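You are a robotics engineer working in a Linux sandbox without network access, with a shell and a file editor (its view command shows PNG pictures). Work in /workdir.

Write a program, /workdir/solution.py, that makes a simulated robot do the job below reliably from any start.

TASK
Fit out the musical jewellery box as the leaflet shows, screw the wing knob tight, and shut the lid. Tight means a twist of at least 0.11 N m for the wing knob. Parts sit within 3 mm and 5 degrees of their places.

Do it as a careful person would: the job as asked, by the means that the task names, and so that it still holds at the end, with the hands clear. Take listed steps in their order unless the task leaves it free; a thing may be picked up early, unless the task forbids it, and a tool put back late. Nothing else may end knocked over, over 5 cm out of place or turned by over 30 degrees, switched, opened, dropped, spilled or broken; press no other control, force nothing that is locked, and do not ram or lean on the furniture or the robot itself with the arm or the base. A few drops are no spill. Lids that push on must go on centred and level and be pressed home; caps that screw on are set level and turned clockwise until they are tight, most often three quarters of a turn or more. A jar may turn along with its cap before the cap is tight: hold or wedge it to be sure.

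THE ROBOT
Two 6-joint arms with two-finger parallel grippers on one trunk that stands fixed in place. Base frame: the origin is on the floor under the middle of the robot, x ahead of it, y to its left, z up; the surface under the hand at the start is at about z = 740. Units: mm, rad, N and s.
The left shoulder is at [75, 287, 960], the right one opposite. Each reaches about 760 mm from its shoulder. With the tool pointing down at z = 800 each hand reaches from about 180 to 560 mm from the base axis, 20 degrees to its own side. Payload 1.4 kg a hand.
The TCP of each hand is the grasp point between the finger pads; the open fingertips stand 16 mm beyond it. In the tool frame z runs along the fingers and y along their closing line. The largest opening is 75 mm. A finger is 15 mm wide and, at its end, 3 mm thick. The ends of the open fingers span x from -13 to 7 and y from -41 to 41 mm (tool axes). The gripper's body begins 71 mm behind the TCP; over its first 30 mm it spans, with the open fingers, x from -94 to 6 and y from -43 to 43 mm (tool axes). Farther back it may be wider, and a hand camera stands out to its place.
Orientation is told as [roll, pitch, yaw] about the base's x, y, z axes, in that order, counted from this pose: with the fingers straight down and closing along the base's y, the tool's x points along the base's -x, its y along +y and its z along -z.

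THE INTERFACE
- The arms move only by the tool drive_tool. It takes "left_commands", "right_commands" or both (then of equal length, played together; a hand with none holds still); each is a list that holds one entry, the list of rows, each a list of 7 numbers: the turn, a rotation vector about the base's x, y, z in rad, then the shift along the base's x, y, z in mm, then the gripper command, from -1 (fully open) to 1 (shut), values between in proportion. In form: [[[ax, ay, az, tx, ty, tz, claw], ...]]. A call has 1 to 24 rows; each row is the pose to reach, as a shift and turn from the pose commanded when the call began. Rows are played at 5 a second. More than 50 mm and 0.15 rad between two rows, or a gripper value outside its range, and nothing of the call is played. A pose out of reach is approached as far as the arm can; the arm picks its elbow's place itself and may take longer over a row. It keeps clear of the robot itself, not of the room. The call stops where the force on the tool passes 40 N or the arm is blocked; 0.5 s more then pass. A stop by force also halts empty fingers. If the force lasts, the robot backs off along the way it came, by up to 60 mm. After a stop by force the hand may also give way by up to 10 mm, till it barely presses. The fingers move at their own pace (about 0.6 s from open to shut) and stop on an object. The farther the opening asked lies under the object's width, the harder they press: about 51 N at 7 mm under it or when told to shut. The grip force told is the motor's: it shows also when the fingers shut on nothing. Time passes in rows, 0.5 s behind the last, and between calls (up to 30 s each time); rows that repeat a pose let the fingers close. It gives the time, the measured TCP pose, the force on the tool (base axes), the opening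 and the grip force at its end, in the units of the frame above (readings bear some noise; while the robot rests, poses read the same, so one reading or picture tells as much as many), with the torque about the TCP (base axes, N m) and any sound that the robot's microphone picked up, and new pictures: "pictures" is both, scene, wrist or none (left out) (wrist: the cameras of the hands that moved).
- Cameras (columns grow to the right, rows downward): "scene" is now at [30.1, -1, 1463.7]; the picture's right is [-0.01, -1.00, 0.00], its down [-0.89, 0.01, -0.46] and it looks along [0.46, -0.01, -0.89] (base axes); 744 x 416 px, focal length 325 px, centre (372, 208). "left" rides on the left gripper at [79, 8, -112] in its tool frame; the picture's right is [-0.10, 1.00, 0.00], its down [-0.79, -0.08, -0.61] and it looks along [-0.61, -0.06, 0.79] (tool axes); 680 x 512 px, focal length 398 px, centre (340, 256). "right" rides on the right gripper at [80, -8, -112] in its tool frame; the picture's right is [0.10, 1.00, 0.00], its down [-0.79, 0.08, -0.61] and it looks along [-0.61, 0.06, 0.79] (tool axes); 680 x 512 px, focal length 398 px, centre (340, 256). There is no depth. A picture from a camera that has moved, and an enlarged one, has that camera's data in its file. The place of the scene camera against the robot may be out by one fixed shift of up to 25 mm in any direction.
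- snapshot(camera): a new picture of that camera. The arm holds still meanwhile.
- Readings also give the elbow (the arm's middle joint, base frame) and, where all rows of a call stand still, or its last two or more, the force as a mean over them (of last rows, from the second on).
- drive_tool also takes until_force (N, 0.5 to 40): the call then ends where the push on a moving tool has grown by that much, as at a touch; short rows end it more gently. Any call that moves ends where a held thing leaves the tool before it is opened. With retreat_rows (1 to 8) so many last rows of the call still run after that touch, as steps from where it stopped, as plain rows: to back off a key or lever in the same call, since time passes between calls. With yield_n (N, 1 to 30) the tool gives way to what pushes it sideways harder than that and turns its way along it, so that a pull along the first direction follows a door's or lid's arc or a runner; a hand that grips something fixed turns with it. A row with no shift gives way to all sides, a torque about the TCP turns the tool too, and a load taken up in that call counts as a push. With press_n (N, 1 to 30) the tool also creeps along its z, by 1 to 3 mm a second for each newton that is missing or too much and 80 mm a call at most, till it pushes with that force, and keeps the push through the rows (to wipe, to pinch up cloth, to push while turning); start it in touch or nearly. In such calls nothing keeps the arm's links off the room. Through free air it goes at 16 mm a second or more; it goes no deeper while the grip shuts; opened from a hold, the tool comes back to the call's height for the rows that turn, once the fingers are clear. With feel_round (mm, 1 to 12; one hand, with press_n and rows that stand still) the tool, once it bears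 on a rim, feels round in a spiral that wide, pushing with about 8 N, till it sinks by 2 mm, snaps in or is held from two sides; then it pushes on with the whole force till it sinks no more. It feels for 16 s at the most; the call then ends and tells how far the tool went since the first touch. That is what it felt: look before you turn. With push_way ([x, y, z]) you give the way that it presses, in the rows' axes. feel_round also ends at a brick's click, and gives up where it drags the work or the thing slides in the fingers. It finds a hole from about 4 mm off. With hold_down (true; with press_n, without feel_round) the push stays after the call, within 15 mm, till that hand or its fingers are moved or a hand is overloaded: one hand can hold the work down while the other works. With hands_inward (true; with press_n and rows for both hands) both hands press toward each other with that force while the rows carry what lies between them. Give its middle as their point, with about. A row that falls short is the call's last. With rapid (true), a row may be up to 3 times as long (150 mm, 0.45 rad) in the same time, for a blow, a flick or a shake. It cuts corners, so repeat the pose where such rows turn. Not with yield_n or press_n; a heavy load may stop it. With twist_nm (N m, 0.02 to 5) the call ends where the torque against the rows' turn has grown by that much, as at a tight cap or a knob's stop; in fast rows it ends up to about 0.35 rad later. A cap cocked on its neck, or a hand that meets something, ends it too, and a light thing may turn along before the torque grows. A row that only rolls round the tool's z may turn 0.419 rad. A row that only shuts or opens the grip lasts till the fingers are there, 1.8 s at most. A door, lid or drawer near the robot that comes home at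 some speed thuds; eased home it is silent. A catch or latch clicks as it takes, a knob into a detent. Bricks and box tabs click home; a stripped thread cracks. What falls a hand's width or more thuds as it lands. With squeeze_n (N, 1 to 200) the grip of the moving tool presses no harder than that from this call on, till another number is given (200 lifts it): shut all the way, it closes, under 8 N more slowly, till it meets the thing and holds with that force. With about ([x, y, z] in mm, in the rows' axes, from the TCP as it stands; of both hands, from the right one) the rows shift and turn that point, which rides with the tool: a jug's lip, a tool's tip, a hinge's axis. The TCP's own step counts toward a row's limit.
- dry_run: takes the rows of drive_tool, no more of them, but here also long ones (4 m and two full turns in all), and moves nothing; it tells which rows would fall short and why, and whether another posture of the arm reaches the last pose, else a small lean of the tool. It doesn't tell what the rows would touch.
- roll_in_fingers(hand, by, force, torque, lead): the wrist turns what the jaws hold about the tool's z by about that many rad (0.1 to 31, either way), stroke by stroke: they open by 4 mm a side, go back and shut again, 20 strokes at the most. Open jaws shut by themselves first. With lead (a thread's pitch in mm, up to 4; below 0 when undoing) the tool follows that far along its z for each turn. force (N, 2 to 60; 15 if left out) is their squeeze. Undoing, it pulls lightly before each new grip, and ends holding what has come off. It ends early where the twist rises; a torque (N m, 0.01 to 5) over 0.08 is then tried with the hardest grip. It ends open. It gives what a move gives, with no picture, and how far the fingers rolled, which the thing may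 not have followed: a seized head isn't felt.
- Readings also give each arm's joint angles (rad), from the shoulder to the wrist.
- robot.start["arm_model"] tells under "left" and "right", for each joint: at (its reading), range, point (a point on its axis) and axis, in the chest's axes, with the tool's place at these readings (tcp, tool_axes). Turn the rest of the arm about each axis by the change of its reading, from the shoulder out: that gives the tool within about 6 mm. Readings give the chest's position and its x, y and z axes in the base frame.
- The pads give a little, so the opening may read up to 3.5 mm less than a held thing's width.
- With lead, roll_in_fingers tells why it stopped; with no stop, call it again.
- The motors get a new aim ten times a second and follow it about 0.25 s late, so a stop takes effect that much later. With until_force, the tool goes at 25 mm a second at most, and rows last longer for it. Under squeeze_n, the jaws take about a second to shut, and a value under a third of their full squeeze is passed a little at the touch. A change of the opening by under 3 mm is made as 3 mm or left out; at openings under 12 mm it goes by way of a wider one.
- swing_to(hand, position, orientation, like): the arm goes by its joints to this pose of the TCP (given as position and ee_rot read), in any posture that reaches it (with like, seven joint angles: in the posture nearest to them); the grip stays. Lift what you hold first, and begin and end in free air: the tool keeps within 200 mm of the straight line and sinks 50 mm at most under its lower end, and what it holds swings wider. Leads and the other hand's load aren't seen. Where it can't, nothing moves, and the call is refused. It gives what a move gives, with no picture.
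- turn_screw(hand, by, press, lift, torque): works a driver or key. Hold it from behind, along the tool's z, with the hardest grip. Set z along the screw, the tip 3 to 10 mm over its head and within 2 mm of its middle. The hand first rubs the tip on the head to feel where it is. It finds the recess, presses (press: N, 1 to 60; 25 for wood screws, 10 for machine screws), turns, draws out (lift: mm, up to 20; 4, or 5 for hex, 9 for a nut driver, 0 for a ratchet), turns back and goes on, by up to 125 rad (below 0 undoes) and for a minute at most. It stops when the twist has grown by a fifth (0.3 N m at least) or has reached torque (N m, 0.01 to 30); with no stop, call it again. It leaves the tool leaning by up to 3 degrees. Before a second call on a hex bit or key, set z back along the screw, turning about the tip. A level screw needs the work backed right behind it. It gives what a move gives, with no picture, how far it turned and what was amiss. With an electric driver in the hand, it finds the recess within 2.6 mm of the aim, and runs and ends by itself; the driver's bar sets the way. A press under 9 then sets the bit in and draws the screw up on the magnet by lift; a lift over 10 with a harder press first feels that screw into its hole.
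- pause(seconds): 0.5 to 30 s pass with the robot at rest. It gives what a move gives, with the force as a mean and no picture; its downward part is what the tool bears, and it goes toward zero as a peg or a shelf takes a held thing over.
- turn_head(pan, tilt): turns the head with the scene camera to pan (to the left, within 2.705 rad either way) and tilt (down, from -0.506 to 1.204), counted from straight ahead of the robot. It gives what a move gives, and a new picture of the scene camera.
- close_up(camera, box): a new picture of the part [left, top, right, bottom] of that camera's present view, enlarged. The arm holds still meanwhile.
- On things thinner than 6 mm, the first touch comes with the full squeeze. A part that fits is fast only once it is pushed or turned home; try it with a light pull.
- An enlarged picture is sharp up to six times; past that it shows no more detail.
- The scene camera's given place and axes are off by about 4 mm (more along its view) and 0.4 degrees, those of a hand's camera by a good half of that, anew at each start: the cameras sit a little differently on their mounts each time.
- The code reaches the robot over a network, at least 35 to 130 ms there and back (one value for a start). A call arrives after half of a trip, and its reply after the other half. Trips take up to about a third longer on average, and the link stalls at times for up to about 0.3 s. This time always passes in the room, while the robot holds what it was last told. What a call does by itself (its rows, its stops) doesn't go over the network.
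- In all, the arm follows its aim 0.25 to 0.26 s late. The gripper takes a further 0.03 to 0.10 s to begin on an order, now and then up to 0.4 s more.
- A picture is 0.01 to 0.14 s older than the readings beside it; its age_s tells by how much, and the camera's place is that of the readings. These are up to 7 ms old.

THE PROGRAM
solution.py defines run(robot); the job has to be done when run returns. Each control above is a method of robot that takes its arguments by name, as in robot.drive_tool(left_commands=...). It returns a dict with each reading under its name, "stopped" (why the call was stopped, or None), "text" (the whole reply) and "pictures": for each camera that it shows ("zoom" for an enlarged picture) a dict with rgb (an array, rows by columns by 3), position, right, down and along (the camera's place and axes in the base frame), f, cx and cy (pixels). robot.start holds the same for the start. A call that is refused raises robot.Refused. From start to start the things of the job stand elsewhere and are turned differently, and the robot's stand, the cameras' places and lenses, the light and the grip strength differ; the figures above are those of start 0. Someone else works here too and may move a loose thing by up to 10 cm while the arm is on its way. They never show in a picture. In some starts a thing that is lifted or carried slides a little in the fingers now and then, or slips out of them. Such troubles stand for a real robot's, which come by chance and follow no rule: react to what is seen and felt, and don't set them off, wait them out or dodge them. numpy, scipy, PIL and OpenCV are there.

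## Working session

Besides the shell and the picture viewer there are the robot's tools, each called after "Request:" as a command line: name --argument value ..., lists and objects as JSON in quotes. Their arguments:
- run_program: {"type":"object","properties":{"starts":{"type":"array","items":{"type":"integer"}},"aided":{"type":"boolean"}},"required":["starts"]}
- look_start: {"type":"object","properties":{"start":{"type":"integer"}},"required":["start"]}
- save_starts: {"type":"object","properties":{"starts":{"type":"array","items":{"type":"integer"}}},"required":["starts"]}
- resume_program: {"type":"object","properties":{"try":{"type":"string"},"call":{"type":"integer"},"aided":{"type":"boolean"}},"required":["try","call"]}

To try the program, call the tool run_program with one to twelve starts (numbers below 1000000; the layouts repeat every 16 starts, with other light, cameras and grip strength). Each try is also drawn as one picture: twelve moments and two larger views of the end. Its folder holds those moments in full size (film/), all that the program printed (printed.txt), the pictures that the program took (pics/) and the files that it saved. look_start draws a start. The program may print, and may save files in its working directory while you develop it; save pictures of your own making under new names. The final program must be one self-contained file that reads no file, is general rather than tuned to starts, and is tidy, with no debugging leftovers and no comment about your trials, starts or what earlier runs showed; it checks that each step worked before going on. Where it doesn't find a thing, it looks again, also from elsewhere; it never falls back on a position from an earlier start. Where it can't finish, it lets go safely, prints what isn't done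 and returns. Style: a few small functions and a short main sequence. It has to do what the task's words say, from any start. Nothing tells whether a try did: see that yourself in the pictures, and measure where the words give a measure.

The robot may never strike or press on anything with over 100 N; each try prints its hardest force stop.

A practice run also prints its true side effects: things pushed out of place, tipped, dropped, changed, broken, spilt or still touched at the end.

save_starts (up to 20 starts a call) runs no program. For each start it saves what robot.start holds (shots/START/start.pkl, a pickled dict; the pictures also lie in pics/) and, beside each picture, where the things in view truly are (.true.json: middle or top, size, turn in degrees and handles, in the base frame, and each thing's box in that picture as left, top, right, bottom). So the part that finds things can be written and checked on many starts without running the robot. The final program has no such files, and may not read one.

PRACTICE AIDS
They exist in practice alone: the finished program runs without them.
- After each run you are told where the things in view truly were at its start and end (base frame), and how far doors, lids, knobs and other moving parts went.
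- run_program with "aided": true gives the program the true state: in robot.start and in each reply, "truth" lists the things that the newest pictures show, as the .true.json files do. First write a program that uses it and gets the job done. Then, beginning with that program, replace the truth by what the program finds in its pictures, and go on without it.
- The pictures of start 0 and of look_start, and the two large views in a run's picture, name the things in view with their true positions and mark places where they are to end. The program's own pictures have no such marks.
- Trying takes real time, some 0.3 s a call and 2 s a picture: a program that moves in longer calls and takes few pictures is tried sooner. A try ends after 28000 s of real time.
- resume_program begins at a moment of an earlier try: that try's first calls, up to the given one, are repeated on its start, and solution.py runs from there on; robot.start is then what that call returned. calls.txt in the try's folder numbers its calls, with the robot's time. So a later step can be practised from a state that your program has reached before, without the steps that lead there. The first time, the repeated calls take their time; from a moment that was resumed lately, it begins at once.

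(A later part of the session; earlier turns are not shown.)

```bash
            ring = [nudge(middle, radius * np.array([np.cos(a), np.sin(a), 0, 0, 0, np.sin(1.5 * a) / size]))
                    for a in np.linspace(0, 4 * np.pi, 17)]
            hand.follow([hand.solve(raised(M @ inv(middle) @ T, now)) for M in ring + [middle]], 2.5)
            note('ring', radius, hand.reading('contact_force'), between(T, hand.pose))


def start_thread(hand, seat):
    """Feels the knob onto its stud and turns it as far as the arm allows."""
    def aim(angle, radius=0.0, phase=0.0):
        return hand.solve(move(radius * np.cos(phase), radius * np.sin(phase), -1) @ seat @ turn('z', -angle) @ inv(hand.held))

    hand.glide(raised(seat @ inv(hand.held), -2), 1.5)
    hand.follow([aim(0, 2 * np.sin(phase / 8), phase) for phase in np.linspace(0, 8 * np.pi, 33)], 2.5)
    note('thread', hand.reading('contact_force'), between(seat, hand.pose @ hand.held))
    hand.follow(list(takewhile(lambda q: leeway(q) > 0.02, map(aim, np.radians(range(0, 181, 6))))), 3)
    note('thread', hand.reading('contact_force'), between(seat, hand.pose @ hand.held))


def bring_in(bench, hold):
    """Lowers the load into the box and lets it go there."""
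    hand, thing, kind = hold.hand, hold.hand.load, hold.hand.load.kind
    seat = inv(bench.box.pose) @ hold.place

    def tool(height):
        return raised(bench.box.pose @ seat @ inv(hand.held), height)

    bench.reach(hand, tool(0))
    for height, reach in ((kind.entry + 24, 15), (kind.entry + 9, 4)):
        hand.glide(tool(height))
        bench.sight(hand, bench.box, reach)
    hand.glide(tool(kind.entry + 4), 3)
    hand.settle(tool(kind.entry + 4), 0.6)
    note('over', 0, between(tool(kind.entry + 4), hand.pose))
    if kind.twist:
        start_thread(hand, bench.box.pose @ seat)
        seat = flat(*seat[:2, 3], heading(inv(bench.box.pose) @ hand.pose @ hand.held), seat[2, 3])
    else:
        lower(hand, tool(hold.rise), bench.box.pose @ seat, kind.shape.radius)
    thing.holder, thing.slot, thing.pose = bench.box, seat, bench.box.pose @ seat
    let_go(hand, hold.gap)


def fit(bench, kind, seat):
    """Brings a thing of this kind to its seat in the box."""
    thing = bench.fetchable(kind)
    for _ in range(9):
        pick, meet, put = way_for(bench, thing, seat)
        if not pick.hand.load:
            take(bench, thing, pick)
        elif meet is not None:
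            pass_over(bench, pick, meet, put)
        elif put.place[2, 3] < TABLE + 2:
            set_down(bench, put)
        else:
            bring_in(bench, put)
            bench.inspect(put.hand, thing)
            tell(bench, thing)
            return
    raise Trouble(f'the {kind.name} does not get to its seat')
E
cat > src/k_knob.py <<'E'


# ---------------------------------------------------------------- the wing knob

TIGHT = 0.2  # N m of twist beyond that of the free-running knob
PIECES = 8  # the twist is read so often in a half turn


def spanner(knob, hand, lean):
    """The pose of fingertips that stand over the knob, leaning outward, and the gap that its wings need."""
    gap = 6.5 + 14 * np.tan(lean)
    T = flat(*knob[:2, 3], bearing(hand, knob), knob[2, 3] + 18 + (gap / 2 + 3) * np.sin(lean))
    return T @ turn('y', -lean) @ DOWN @ move(z=3 - TIP), gap


def stroke_plan(bench, knob):
    """The hand, the lean and the first roll for the easiest half turns of the knob."""
    def cost(hand, lean, first):
        poses = [spanner(knob.pose, hand, lean)[0] @ turn('z', first + roll) for roll in np.linspace(0, np.pi, 7)]
        room = min(leeway(hand.solve(raised(T, height))) for T in poses for height in (-5, 30))
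        free = room > 0.04 and all(clearance(T, 50, bench.obstacles(hand, knob)) > 2 for T in poses)
        return (0.1 / room) ** 2 + (lean / 0.25) ** 2 + (norm((hand.pose - knob.pose)[:3, 3]) > 150) if free else np.inf

    plan = min(product(bench.hands, np.radians(range(0, 31, 5)), np.radians((-110, -90, -70))), key=lambda plan: cost(*plan))
    if cost(*plan) == np.inf:
        raise OutOfReach('no hand can turn the wing knob')
    return plan


def stroke(hand, T, start, usual):
    """Rolls the tool from start to half a turn past T; true if the twist rises by enough on the way."""
    for k, end in enumerate(np.linspace(0, np.pi, PIECES + 1)):
        if end > start:
            hand.follow([hand.solve(T @ turn('z', roll)) for roll in np.linspace(start, end, 4)[1:]])
            twist, start = abs(hand.reading('torque') @ hand.read[:3, 2]), end
            if twist > np.median(usual[k] or 0.12) + TIGHT:
                note('tight', k, twist, usual[k])
                return True
            usual[k].append(twist)
    note('stroke', [round(float(u[-1]), 2) for u in usual if u])
    return False


def tighten(bench):
    """Screws the knob down by half turns, its wings loose between the fingers, till it is tight."""
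    knob = next(thing for thing in bench.things if thing.kind is WING_KNOB)
    hand, lean, first = stroke_plan(bench, knob)
    note('strokes', hand.side, lean / DEG, first / DEG)

    def tool():
        return spanner(knob.pose, hand, lean)[0] @ turn('z', first)

    wings = inv(tool()) @ knob.pose
    roll, usual = np.arctan2(wings[1, 0], wings[0, 0]) % np.pi, [[] for _ in range(PIECES + 1)]
    hand.grip(50)
    bench.reach(hand, tool() @ turn('z', roll))
    hand.glide(raised(tool() @ turn('z', roll), 35))
    bench.sight(hand, bench.box, 15)
    hand.glide(raised(tool() @ turn('z', roll), 18))
    bench.inspect(hand, knob)
    for _ in range(22):
        hand.glide(tool() @ turn('z', roll), 4)
        hand.grip(spanner(knob.pose, hand, lean)[1])
        tight = stroke(hand, tool(), roll, usual)
        hand.slacken()
        hand.grip(50)
        if tight:
            break
        knob.slot = move(z=-0.4 * (knob.slot[2, 3] > 34)) @ knob.slot
        knob.pose, roll = bench.box.pose @ knob.slot, 0
        hand.follow([hand.solve(tool() @ turn('z', back)) for back in np.linspace(np.pi, 0, 23)[1:]])
    knob.pose = flat(*knob.pose[:2, 3], heading(hand.pose), knob.pose[2, 3])
    knob.slot = inv(bench.box.pose) @ knob.pose
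    hand.glide(raised(hand.pose, 30))
    if not tight:
        raise Trouble('the wing knob does not get tight')
    bench.inspect(hand, knob)
    tell(bench, knob)
E
python3 - <<'E'
s=open('/workdir/src/l_lid.py').read()
def cut(a,b,new):
    global s
    i=s.index(a); j=s.index(b,i) if b else len(s); s=s[:i]+new+s[j:]
s=s.replace("PIVOT = -0.2\n","")
cut("def lifting","def carrying",'''def lifting(spot, lean, flip):
    """The track of fingers that hold the lid by a wall: their pose and their gap for each angle of the lid."""
    way = turn('x', lean) @ turn('z', np.pi / 2) if abs(spot[0]) > 100 else turn('y', lean)
    return lambda angle: (lid_at(angle) @ move(*spot, 10) @ way @ turn('z', flip) @ move(z=7 - TIP), 22)


''')
cut("def lid_plan","def sight_lid",'''def lift_tracks():
    walls = [*product((-108.5, 108.5), (-50, -80, -105)), *product((-88, -45, 0, 45, 88), [-131])]
    return [(40 / -spot[1], lifting(spot, lean, flip))
            for spot, lean, flip in product(walls, np.radians(range(-40, 51, 10)), (0, np.pi))]


def fork_tracks(top):
    edges = [((x * s, -y), swings) for s in BOTH
             for x, y, choice in ((96, 118.5, (0, 22, 45, 68, 90)), (96, 80, (55, 80, 105)), (35, 118.5, (0, 22, 45)))
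             for swings in product(np.radians(choice), repeat=2)]
    return [(150 / norm(spot) + abs(swings[0] - swings[1]) / 3 - leans[0], carrying(top, spot, swings, leans, flip))
            for (spot, swings), leans, flip in product(edges, np.radians(((0, 0), (-22, 0), (-42, -10))), (0, np.pi))]


def lid_plan(bench):
    """How one hand raises the lid and the other takes it over: the angle for that, and each hand with its track."""
    box = bench.box.pose
    for top in np.radians((115, 130, 142)):
        lifts = workable(bench, lift_tracks(), np.linspace(np.pi, top, 3), 40)
        forks = workable(bench, fork_tracks(top), np.linspace(top, 0.04, 5), 40) if lifts else []
        for (_, lifter, lift), (_, carrier, fork) in sorted(product(lifts, forks), key=lambda pair: pair[0][0] + pair[1][0]):
            if lifter is not carrier and all(
                    apart(lifter, box @ lift(top)[0] @ move(z=-back), carrier, box @ fork(top)[0] @ move(z=-out))
                    for back, out in ((0, 0), (0, 60), (50, 0))):
                return top, lifter, lift, carrier, fork
    raise OutOfReach('no hands can shut the lid')


''')
cut("def sight_lid",None,'''def sight_lid(bench, hand, angles, reach):
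    """Mends the hand's pose by a look at the box; gives the one of these angles at which the lid is seen, if any."""
    view, other, box = hand.look(), bench.other(hand), bench.box.pose
    view.pose = hand.pose @ hand.mount
    view.blockers = [(gripper(round(other.gap)), other.pose, 0), (CONTENTS, box, 0)]
    spread = reach * np.array([0.8, 0.8, 0.8, 0.002, 0.002, 0.002])
    T, support, angle = max(((*locate(view, joined((BOX, move()), (LID, lid_at(angle))), box, spread, reach), angle)
                             for angle in angles), key=lambda fit: fit[1])
    note('lid', support, angle / DEG, between(box, T))
    if support > 0.4:
        hand.correct(box @ inv(T) @ hand.pose)
        return angle
    return None


def swing_lid(bench, hand, track, start, end, step=3 * DEG):
    angles = np.linspace(start, end, int(abs(end - start) / step) + 2)[1:]
    hand.follow([hand.solve(bench.box.pose @ track(angle)[0]) for angle in angles])


def pinch_lid(bench, hand, track):
    """Takes the open lid by a wall."""
    T, gap = track(np.pi)
    hand.grip(gap)
    bench.reach(hand, bench.box.pose @ T)
    for height, reach in ((55, 25), (26, 5)):
        hand.glide(raised(bench.box.pose @ T, height))
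        bench.sight(hand, bench.box, reach)
    hand.glide(bench.box.pose @ T, 5)
    hand.settle(bench.box.pose @ T, 1.5)
    hand.slacken()
    hand.grip(4)
    note('lid grip', hand.gap, hand.reading('finger_force'))
    if not 5.5 < hand.gap < 10:
        raise Trouble('the fingers missed the lid')


def fork_lid(bench, hand, track, top):
    """Puts open fingers round the edge of the lid that the other hand holds up."""
    box, T = bench.box.pose, bench.box.pose @ track(top)[0]
    hand.grip(75)
    hand.follow(route(hand, T @ move(z=-60), bench.obstacles(hand, bench.box) + [
        (BOX, box), (LID, box @ lid_at(top)), (gripper(10), bench.other(hand).pose)]))
    hand.glide(T @ move(z=-45), 6)
    angle = sight_lid(bench, hand, top + np.radians((-3, 0, 3, 6)), 18)
    if angle is None:
        raise Trouble('the raised lid is not to be seen')
    hand.glide(box @ track(angle + 1.5 * DEG)[0], 5)
    hand.grip(track(top)[1])


def lower_lid(bench, hand, track, top):
    for start, end in pairwise([top, *(angle for angle in np.radians((105, 88, 60, 40, 18)) if angle < top)]):
        hand.grip(max(track(start)[1], track(end)[1]))
        swing_lid(bench, hand, track, start, end)
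        if end < 45 * DEG or end > 90 * DEG:
            sight_lid(bench, hand, end + np.radians((-4, -2, 0, 2, 4)), 8)
        tell(bench, None)
    swing_lid(bench, hand, track, end, 10 * DEG, 2 * DEG)
    hand.settle(bench.box.pose @ track(10 * DEG)[0], 1.2)
    swing_lid(bench, hand, track, 10 * DEG, 0, 0.6 * DEG)
    hand.glide(hand.pose @ move(z=-30), 6)


def shut(bench):
    """One hand raises the lid, and the other takes it over and lets it down."""
    if bench.box.pose is None:
        bench.survey()
    top, lifter, lift, carrier, fork = lid_plan(bench)
    note('lid plan', top / DEG, lifter.side)
    pinch_lid(bench, lifter, lift)
    try:
        swing_lid(bench, lifter, lift, np.pi, top)
        fork_lid(bench, carrier, fork, top)
    except Trouble:
        back_off(carrier)
        swing_lid(bench, lifter, lift, top, np.pi)
        raise
    tell(bench, None)
    lifter.slacken()
    lifter.grip(24)
    lifter.glide(lifter.pose @ move(z=-50), 6)
    bench.park(lifter)
    lower_lid(bench, carrier, fork, top)
    angle = sight_lid(bench, carrier, np.radians((0, 1.5, 3, 6, 180)), 6)
    tell(bench, None)
    carrier.glide(raised(carrier.pose, 60))
    if angle is None or angle > 2 * DEG:
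        raise Trouble('the lid is not shut')
    bench.box.kind = replace(JEWEL_BOX, shape=SHUT_BOX)


# ---------------------------------------------------------------- shifting the box

def draw_nearer(bench):
    """Slides the box toward the robot by its lid, as far as there is room."""
    box = bench.box.pose
    way = min((s * box[:3, k] for k in (0, 1) for s in BOTH), key=lambda axis: axis[0])
    others = np.vstack([apply(t.pose, t.kind.shape.points) for t in bench.standing(bench.box)
                        if t.kind.colour and t.holder is not bench.box])
    shifts = list(takewhile(lambda M: OPEN_BOX.distance(apply(inv(M @ box), others)) > 5
                            and apply(M @ box, OPEN_BOX.corners)[:, 0].min() > 280,
                            (move(*way * distance) for distance in range(15, 51, 5))))
    choice = [item for item in workable(bench, lift_tracks(), [np.pi], 6)
              if shifts and effort(item[1], shifts[-1] @ box @ item[2](np.pi)[0]) < np.inf]
    if not choice:
        raise Trouble('the box cannot be drawn nearer')
    _, hand, track = min(choice, key=lambda item: item[0])
    pinch_lid(bench, hand, track)
    bench.home = bench.box.pose if bench.home is None else bench.home
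    hand.glide(shifts[-1] @ hand.pose, 4)
    bench.place(bench.box, shifts[-1] @ bench.box.pose)
    let_go(hand, 20)
    bench.sight(hand, bench.box, 15)


def push_back(bench):
    """Pushes the shut box back to where it stood, if it was drawn nearer."""
    if bench.box.pose is None:
        bench.survey()
    while bench.home is not None and norm(away := apply(inv(bench.box.pose), bench.home[:3, 3])) > 30:
        quarter = round(np.arctan2(away[1], away[0]) * 2 / np.pi)
        face, stretch = turn('z', quarter * np.pi / 2) @ move((-112, -67)[quarter % 2], 0, 16), abs(away).max()

        def tool(along, lean, flip):
            return bench.box.pose @ face @ move(along) @ turn('y', -lean) @ turn('z', flip) @ DOWN @ move(z=-TIP)

        hand, *stance = min(product(bench.hands, np.radians((25, 35, 45)), (0, np.pi)), key=lambda way: sum(
            effort(way[0], T) + 100 * (clearance(T, 60, bench.obstacles(way[0], bench.box)) < 8)
            for T in (tool(-25, *way[1:]), tool(stretch, *way[1:]))))
        hand.grip(60)
        bench.reach(hand, tool(-25, *stance))
        bench.sight(hand, bench.box, 15)
        hand.glide(tool(-25, *stance))
        hand.glide(tool(stretch - 10, *stance), 5)
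        bench.place(bench.box, bench.box.pose @ face @ move(stretch - 7) @ inv(face))
        hand.glide(tool(-25, *stance))
        hand.glide(raised(hand.pose, LIFT))
        bench.sight(hand, bench.box, 20)
''')
open('/workdir/src/l_lid.py','w').write(s)
E
cat > src/m_main.py <<'E'


# ---------------------------------------------------------------- recovering from trouble

TRIES = 6


def back_off(hand):
    """Draws the tool away from its work; empty fingers open a little first."""
    low = hand.pose[2, 3] < TABLE + LIFT
    if not hand.load and hand.gap < 60:
        hand.grip(hand.gap + 12)
    hand.glide(raised(hand.pose, LIFT) if low else hand.pose @ move(z=-50 * (not hand.load)), 6)
    hand.resync()


def put_aside(bench, hand):
    """Lays the load on the table, however it sits in the fingers."""
    thing, ways = hand.load, []
    for (x, y), yaw in product(bench.spots(thing, 8), np.radians(range(0, 360, 30))):
        T = flat(x, y, yaw) @ turn('y', -0.2) @ DOWN
        corners = np.vstack([apply(hand.held, thing.kind.shape.corners), gripper(round(hand.gap)).corners])
        T = move(*-(T[:3, :3] @ hand.held[:3, 3])[:2], TABLE + 3 - apply(T, corners)[:, 2].min()) @ T
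        ways.append((effort(hand, T) + 100 * (clearance(T, 75, bench.obstacles(hand)) < 3), T))
    if not ways:
        raise Trouble(f'there is no room for the {thing.kind.name}')
    T = min(ways, key=lambda way: way[0])[1]
    bench.reach(hand, T)
    hand.glide(T, 5)
    thing.pose, thing.fallen = None, True
    let_go(hand, min(hand.width + 20, 75))


def recover(bench, keep=True):
    """Frees the hands; a load stays in the fingers only if it is to be kept and is seen to sit well."""
    for hand in sorted(bench.hands, key=lambda hand: bool(hand.load)):
        if hand.load and hand.gap < 0.5 * hand.width:
            hand.load.pose, hand.load.fallen, hand.load = None, True, None
        if hand.pose[0, 3] > 200 or abs(hand.pose[1, 3]) < 480:
            back_off(hand)
    for hand in bench.hands:
        if hand.load:
            try:
                hand.check_load(hand.look())
            except Trouble:
                keep = False
            if not keep:
                put_aside(bench, hand)


def attempt(bench, step):
    """Carries out a step, and after trouble tries again; true once it is done."""
    trouble = None
    for count in range(TRIES):
        try:
            if trouble:
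                recover(bench, keep=count % 3 > 0 and not isinstance(trouble, OutOfReach))
            if isinstance(trouble, OutOfReach):
                draw_nearer(bench)
            step(bench)
            return True
        except Trouble as error:
            trouble = error
            print(trouble)
            note('TROUBLE', trouble)
            tell(bench, None)
    return False


def stand_clear(bench):
    recover(bench, keep=False)
    bench.park(*bench.hands)


# ---------------------------------------------------------------- the main sequence

def steps():
    for kind, seat in SEATS:
        yield f'fit the {kind.name}', partial(fit, kind=kind, seat=seat)
        if kind is WING_KNOB:
            yield 'screw the wing knob tight', tighten
    yield 'shut the lid', shut
    yield 'put the box back', push_back


def run(robot):
    bench, todo = Bench(robot), list(steps())
    while todo and attempt(bench, todo[0][1]):
        todo.pop(0)
    attempt(bench, stand_clear)
    print('not done: ' + ', '.join(name for name, _ in todo) if todo else 'done')
E
python3 - <<'E'
s=open('/workdir/dev/link.py').read()
s=s.replace("rise=b.rise,spots=b.spots,","rise=b.rise,ground=b.ground,home=b.home,").replace("b.rise,b.spots,BASE[0]=c['rise'],c['spots'],c['n']","b.rise,b.ground,b.home,BASE[0]=c['rise'],c['ground'],c['home'],c['n']")
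i=s.index("def tell")
s=s[:i]+'''NM={'box':'jewellery box','rack':'divider rack','rest':'parts rest','movement':'music movement','cover':'movement cover','pillow':'watch pillow'}
def tell(b,thing):
    if 'truth' not in b.link.robot.start: return
    hand=min(b.hands,key=lambda h:abs(h.pose[1,3]))
    r=b.link.call('snapshot',camera=hand.side); bx=truth(r,'jewellery box')
    if thing is None:
        note('TRUTH lid',[t.get('now') for t in truth(r,'jewellery box glass lid')],[(t['centre'],t['yaw']) for t in bx]); return
    for t in truth(r,NM.get(thing.kind.name,thing.kind.name)):
        if bx:
            B=flat(*bx[0]['centre'][:2],bx[0]['yaw']*DEG); p=apply(inv(B),t['centre'])
            if norm(p[:2]-thing.slot[:2,3])<15: note('TRUTH',t['name'],p.round(1),round((t['yaw']-bx[0]['yaw']+45)%90-45),{k:v for k,v in t.items() if k not in('name','size','box','centre','yaw')})
def run(robot,first=0,last=99):
    b=restore(robot,BLOB) if 'BLOB' in globals() else Bench(robot); todo=list(enumerate(steps()))[FIRST if 'BLOB' in globals() else first:last]
    try:
        while todo:
            checkpoint(b,str(todo[0][0])); note('STEP',todo[0][1][0])
            if not attempt(b,todo[0][1][1]): break
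            todo.pop(0); save()
        attempt(b,stand_clear); print('left:',[t[1][0] for t in todo])
    finally: save()
'''
open('/workdir/dev/link.py','w').write(s)
s=open('/workdir/dev/blob.py').read()
s=s.replace("write('BLOB=%r\\n'%base64","write('FIRST=%s\\n'%sys.argv[2]+'BLOB=%r\\n'%base64")
open('/workdir/dev/blob.py','w').write(s)
E
cat > dev/mk.py <<'E'
exec(open('/workdir/dev/sv.py').read())
out={}
for run in sys.argv[1:]:
    s=int(run.split('start')[1])%16
    if run[:3]=='012':
        V=[View(p) for p in pics(load(run),'tile')]; P=scene_plan(V,0); T=sightings(P,hues(P)['walnut'],JEWEL_BOX,OPEN_BOX,JEWEL_BOX.rests,20)[0][1]; P=scene_plan(V,740-T[2,3])
    else: P=planned(run)
    K=kit(); known=find(P,K); o=([t.pose for t in K],known_ground(P,known,[t for t in K if t.pose is not None])); pickle.dump(o,open(f'dev/surveyed{s}.pkl','wb'))
    print(s,[t.kind.name for t in K if t.pose is None],len(o[1]),flush=True)
E
cat > dev/fake.py <<'E'
exec(open('/workdir/dev/env.py').read())
from types import SimpleNamespace as NS
def fake(s):
    b=Bench(NS(start=pickle.load(open('/workdir/shots/0/start.pkl','rb')))); poses,b.ground=pickle.load(open(f'/workdir/dev/surveyed{s}.pkl','rb'))
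    for t,p in zip(b.things,poses): t.pose=p
    if s==8: b.things[-1].pose=flat(202,126,12*DEG)@WING_KNOB.rests[0]@move(z=-13)
    return b
E
(python3 dev/mk.py 029_start{0,1,2,3,12,13,14,15} > /tmp/l1.txt 2>&1 &) ; python3 dev/mk.py 012_start10{0,1,2,3,4,5,6,7} > /tmp/l2.txt 2>&1; sleep 15; cat /tmp/l1.txt /tmp/l2.txt
```

```text
0 [] 207
1 [] 304
2 [] 108
3 [] 211
12 [] 211
13 [] 227
14 [] 165
15 [] 157
4 [] 196
5 [] 170
6 [] 95
7 [] 131
8 [] 252
9 [] 126
10 [] 143
11 [] 75
```

```bash
cd /workdir && ls -la src dev && wc -l src/*.py && cat build.sh && cat src/a_geom.py src/b_shape.py
```

```text
dev:
total 380
drwxr-xr-x  2 agent agent  4096 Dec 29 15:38 .
drwxr-xr-x 10 agent agent  4096 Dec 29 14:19 ..
-rw-r--r--  1 agent agent  4732 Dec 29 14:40 _blob.py
-rw-r--r--  1 agent agent   140 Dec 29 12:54 an2.py
-rw-r--r--  1 agent agent  1949 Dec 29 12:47 base0.py
-rw-r--r--  1 agent agent   670 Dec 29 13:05 base1.py
-rw-r--r--  1 agent agent   265 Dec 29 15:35 blob.py
-rw-r--r--  1 agent agent  2027 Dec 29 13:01 c_box.py
-rw-r--r--  1 agent agent   852 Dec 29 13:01 c_box2.py
-rw-r--r--  1 agent agent  1263 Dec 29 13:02 c_err.py
-rw-r--r--  1 agent agent  2224 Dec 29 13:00 c_grip.py
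-rw-r--r--  1 agent agent  2744 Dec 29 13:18 c_parts.py
-rw-r--r--  1 agent agent  1820 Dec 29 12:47 e1.py
-rw-r--r--  1 agent agent  2795 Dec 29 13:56 e10.py
-rw-r--r--  1 agent agent  1181 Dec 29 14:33 e11.py
-rw-r--r--  1 agent agent  1608 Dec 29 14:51 e12.py
-rw-r--r--  1 agent agent   438 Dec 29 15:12 e13.py
-rw-r--r--  1 agent agent   222 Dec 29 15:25 e14.py
-rw-r--r--  1 agent agent  1674 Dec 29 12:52 e2.py
-rw-r--r--  1 agent agent  1595 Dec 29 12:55 e3.py
-rw-r--r--  1 agent agent  2182 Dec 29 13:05 e4.py
-rw-r--r--  1 agent agent   589 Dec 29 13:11 e5.py
-rw-r--r--  1 agent agent  1900 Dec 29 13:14 e6.py
-rw-r--r--  1 agent agent  1739 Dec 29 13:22 e7.py
-rw-r--r--  1 agent agent   981 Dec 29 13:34 e8.py
-rw-r--r--  1 agent agent  2752 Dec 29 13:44 e9.py
-rw-r--r--  1 agent agent   126 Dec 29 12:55 env.py
-rw-r--r--  1 agent agent  1176 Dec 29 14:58 f.py
-rw-r--r--  1 agent agent   383 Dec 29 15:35 fake.py
-rw-r--r--  1 agent agent   513 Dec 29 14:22 fg.py
-rw-r--r--  1 agent agent   573 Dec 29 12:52 kin0.py
-rw-r--r--  1 agent agent   991 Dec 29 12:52 kin1.py
-rw-r--r--  1 agent agent   899 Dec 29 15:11 l.py
-rw-r--r--  1 agent agent 40262 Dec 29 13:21 layouts.pkl
-rw-r--r--  1 agent agent  1732 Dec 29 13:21 layouts.py
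-rw-r--r--  1 agent agent  4293 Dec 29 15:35 link.py
-rw-r--r--  1 agent agent   573 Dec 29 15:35 mk.py
-rw-r--r--  1 agent agent   975 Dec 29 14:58 p.py
-rw-r--r--  1 agent agent 50289 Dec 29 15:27 surveyed.pkl
-rw-r--r--  1 agent agent  6031 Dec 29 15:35 surveyed0.pkl
-rw-r--r--  1 agent agent  7584 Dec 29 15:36 surveyed1.pkl
-rw-r--r--  1 agent agent  5007 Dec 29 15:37 surveyed10.pkl
-rw-r--r--  1 agent agent  3919 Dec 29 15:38 surveyed11.pkl
-rw-r--r--  1 agent agent  6095 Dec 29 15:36 surveyed12.pkl
-rw-r--r--  1 agent agent  6351 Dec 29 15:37 surveyed13.pkl
-rw-r--r--  1 agent agent  5359 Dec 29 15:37 surveyed14.pkl
-rw-r--r--  1 agent agent  5231 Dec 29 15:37 surveyed15.pkl
-rw-r--r--  1 agent agent  4447 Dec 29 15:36 surveyed2.pkl
-rw-r--r--  1 agent agent  6095 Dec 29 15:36 surveyed3.pkl
-rw-r--r--  1 agent agent  5855 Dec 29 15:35 surveyed4.pkl
-rw-r--r--  1 agent agent  5439 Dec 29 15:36 surveyed5.pkl
-rw-r--r--  1 agent agent  4239 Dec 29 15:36 surveyed6.pkl
-rw-r--r--  1 agent agent  4815 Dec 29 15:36 surveyed7.pkl
-rw-r--r--  1 agent agent  6751 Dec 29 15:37 surveyed8.pkl
-rw-r--r--  1 agent agent  4735 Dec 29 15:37 surveyed9.pkl
-rw-r--r--  1 agent agent   562 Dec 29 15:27 sv.py
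-rw-r--r--  1 agent agent  2926 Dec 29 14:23 tools.py

src:
total 120
drwxr-xr-x  2 agent agent  4096 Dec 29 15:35 .
drwxr-xr-x 10 agent agent  4096 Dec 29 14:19 ..
-rw-r--r--  1 agent agent  1540 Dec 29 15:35 a_geom.py
-rw-r--r--  1 agent agent  4549 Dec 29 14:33 b_shape.py
-rw-r--r--  1 agent agent  9664 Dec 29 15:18 c_fit.py
-rw-r--r--  1 agent agent  4469 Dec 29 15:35 d_models.py
-rw-r--r--  1 agent agent  2546 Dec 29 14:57 e_arm.py
-rw-r--r--  1 agent agent  3954 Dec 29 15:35 e_kit.py
-rw-r--r--  1 agent agent  8208 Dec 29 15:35 f_hand.py
-rw-r--r--  1 agent agent  8893 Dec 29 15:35 g_find.py
-rw-r--r--  1 agent agent  2957 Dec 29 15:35 h_plan.py
-rw-r--r--  1 agent agent  8012 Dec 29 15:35 i_bench.py
-rw-r--r--  1 agent agent 12296 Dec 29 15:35 j_moves.py
-rw-r--r--  1 agent agent  3559 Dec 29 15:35 k_knob.py
-rw-r--r--  1 agent agent 10381 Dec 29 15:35 l_lid.py
-rw-r--r--  1 agent agent  3219 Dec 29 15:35 m_main.py
   71 src/a_geom.py
   97 src/b_shape.py
  187 src/c_fit.py
   66 src/d_models.py
   55 src/e_arm.py
   76 src/e_kit.py
  179 src/f_hand.py
  149 src/g_find.py
   61 src/h_plan.py
  156 src/i_bench.py
  256 src/j_moves.py
   78 src/k_knob.py
  217 src/l_lid.py
   91 src/m_main.py
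 1739 total
#!/bin/bash
cd /workdir; cat src/*.py dev/link.py "$@" > solution.py; python3 -c "import ast;ast.parse(open('/workdir/solution.py').read())"
from dataclasses import dataclass, replace
from functools import cache, partial
from itertools import islice, pairwise, product, takewhile

import cv2
import numpy as np
from scipy import ndimage
from scipy.spatial import ConvexHull
from scipy.spatial.transform import Rotation

TABLE = 740.0
DEG = np.pi / 180
BOTH = (1, -1)


# ---------------------------------------------------------------- poses

def move(x=0.0, y=0.0, z=0.0):
    T = np.eye(4)
    T[:3, 3] = x, y, z
    return T


def turn(axis, angle):
    i, j = {'x': (1, 2), 'y': (2, 0), 'z': (0, 1)}[axis]
    T = np.eye(4)
    T[i, i] = T[j, j] = np.cos(angle)
    T[j, i], T[i, j] = np.sin(angle), -np.sin(angle)
    return T


def inv(T):
    M = np.eye(4)
    M[:3, :3], M[:3, 3] = T[:3, :3].T, -T[:3, :3].T @ T[:3, 3]
    return M


def apply(T, points):
    return np.asarray(points, float) @ T[:3, :3].T + T[:3, 3]


def nudge(T, d):
    """T shifted by d[:3] and turned about its own origin by d[3:], both in the outer axes."""
    M = T.copy()
    M[:3, :3] = Rotation.from_rotvec(d[3:]).as_matrix() @ T[:3, :3]
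    M[:3, 3] += d[:3]
    return M


def between(A, B):
    """The nudge that takes A to B."""
    return np.r_[B[:3, 3] - A[:3, 3], Rotation.from_matrix(B[:3, :3] @ A[:3, :3].T).as_rotvec()]


def raised(T, height):
    return move(z=height) @ T


def heading(T):
    return np.arctan2(T[1, 0], T[0, 0])


def flat(x, y, yaw, z=TABLE):
    return move(x, y, z) @ turn('z', yaw)


def norm(v):
    return float(np.linalg.norm(v))


DOWN = turn('y', np.pi)


# ---------------------------------------------------------------- shapes

def block(x0, x1, y0, y1, z0, z1):
    return np.array([(x, y, z) for x in (x0, x1) for y in (y0, y1) for z in (z0, z1)], float)


def lathe(profile, x=0.0, y=0.0, sides=24):
    """An upright round body from (radius, height) pairs."""
    a = np.arange(sides) * 2 * np.pi / sides
    return np.array([(x + r * np.cos(t), y + r * np.sin(t), z) for r, z in profile for t in a])


def slab(length, width, radius, profile, sides=4):
    """A body with a rounded oblong plan from (inset, height) pairs."""
    points = []
    for k, (sx, sy) in enumerate(((1, 1), (-1, 1), (-1, -1), (1, -1))):
        for a in (k + np.linspace(0, 1, sides + 1)) * np.pi / 2:
            points += [(sx * (length / 2 - radius) + (radius - inset) * np.cos(a),
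                        sy * (width / 2 - radius) + (radius - inset) * np.sin(a), z) for inset, z in profile]
    return np.array(points)


def disc(radius, x, y, z, sides=16):
    """A hole or a dot, of which only the rim matters."""
    return lathe([(radius, z), (radius, z + 0.05)], x, y, sides)


def plank(corners, thickness=5.1):
    return np.array([(x, y, z) for x, z in corners for y in (-thickness / 2, thickness / 2)])


def rounding(radius, z, way):
    """The (inset, height) pairs of a rounded top (way 1) or bottom (way -1)."""
    return [(radius * (1 - np.cos(a)), z - way * radius * (1 - np.sin(a))) for a in np.linspace(0, np.pi / 2, 4)]


class Shape:
    """A union of convex solids, with points spread along their edges."""

    def __init__(self, solids, step=2.0, crease=35):
        self.solids, self.step, self.crease, self.planes, rows = solids, step, crease, [], []
        self.corners = np.vstack(solids)
        self.radius = np.hypot(*self.corners[:, :2].T).max()
        first = 0
        for corners in solids:
            hull = ConvexHull(corners)
            self.planes.append(np.unique(hull.equations.round(5), axis=0))
            for i, others in enumerate(hull.neighbors):
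                for k, j in enumerate(others):
                    n1, n2 = hull.equations[i, :3], hull.equations[j, :3]
                    if i < j and n1 @ n2 < 0.99999:
                        a, b = np.delete(hull.simplices[i], k)
                        n = max(1, round(norm(corners[b] - corners[a]) / step))
                        rows += [(first + a, first + b, (m + 0.5) / n, *n1, *n2) for m in range(n)]
            first += len(corners)
        rows = np.array(rows)
        self.ends, self.share = rows[:, :2].astype(int), rows[:, 2:3]
        a, b = self.corners[self.ends[:, 0]], self.corners[self.ends[:, 1]]
        self.points = a + (b - a) * self.share
        self.along = (b - a) / np.linalg.norm(b - a, axis=1, keepdims=True)
        self.n1, self.n2 = rows[:, 3:6], rows[:, 6:9]
        self.sharp = (self.n1 * self.n2).sum(1) < np.cos(crease * DEG)
        touching = sum(((self.points @ p[:, :3].T + p[:, 3]).max(1) < 0.02).astype(int) for p in self.planes)
        self.free = touching < 2

    def hides(self, eye, points, margin=-0.05):
        """Which points lie behind or in the shape, grown by margin, as seen from eye."""
        hidden = np.zeros(len(points), bool)
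        for p in self.planes:
            at_eye = p[:, :3] @ eye + p[:, 3] - margin
            at_point = points @ p[:, :3].T + p[:, 3] - margin
            cross = at_eye / (at_eye - at_point + 1e-12)
            enter = np.where((at_eye > 0) & (at_point <= 0), cross, 0).max(1)
            leave = np.where((at_eye <= 0) & (at_point > 0), cross, 1).min(1)
            hidden |= (enter < leave) & ~((at_eye > 0) & (at_point > 0)).any(1)
        return hidden

    def distance(self, points):
        """About how far the nearest of the points lies outside the shape."""
        outside = np.maximum(self.corners.min(0) - points, points - self.corners.max(0)).max(1)
        near = points[outside < 12]
        if not len(near):
            return outside.min()
        return min(12, *((near @ p[:, :3].T + p[:, 3]).max(1).min() for p in self.planes))

    def edges(self, eye):
        """The numbers of the edge points that show from eye."""
        sight = eye - self.points
        f1, f2 = (sight * self.n1).sum(1) > 0, (sight * self.n2).sum(1) > 0
        found = np.flatnonzero(self.free & ((f1 != f2) | (self.sharp & f1)))
        return found[~self.hides(eye, self.points[found])]


def joined(*placed, step=3.0):
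    return Shape([apply(T, solid) for shape, T in placed for solid in shape.solids], step)
```

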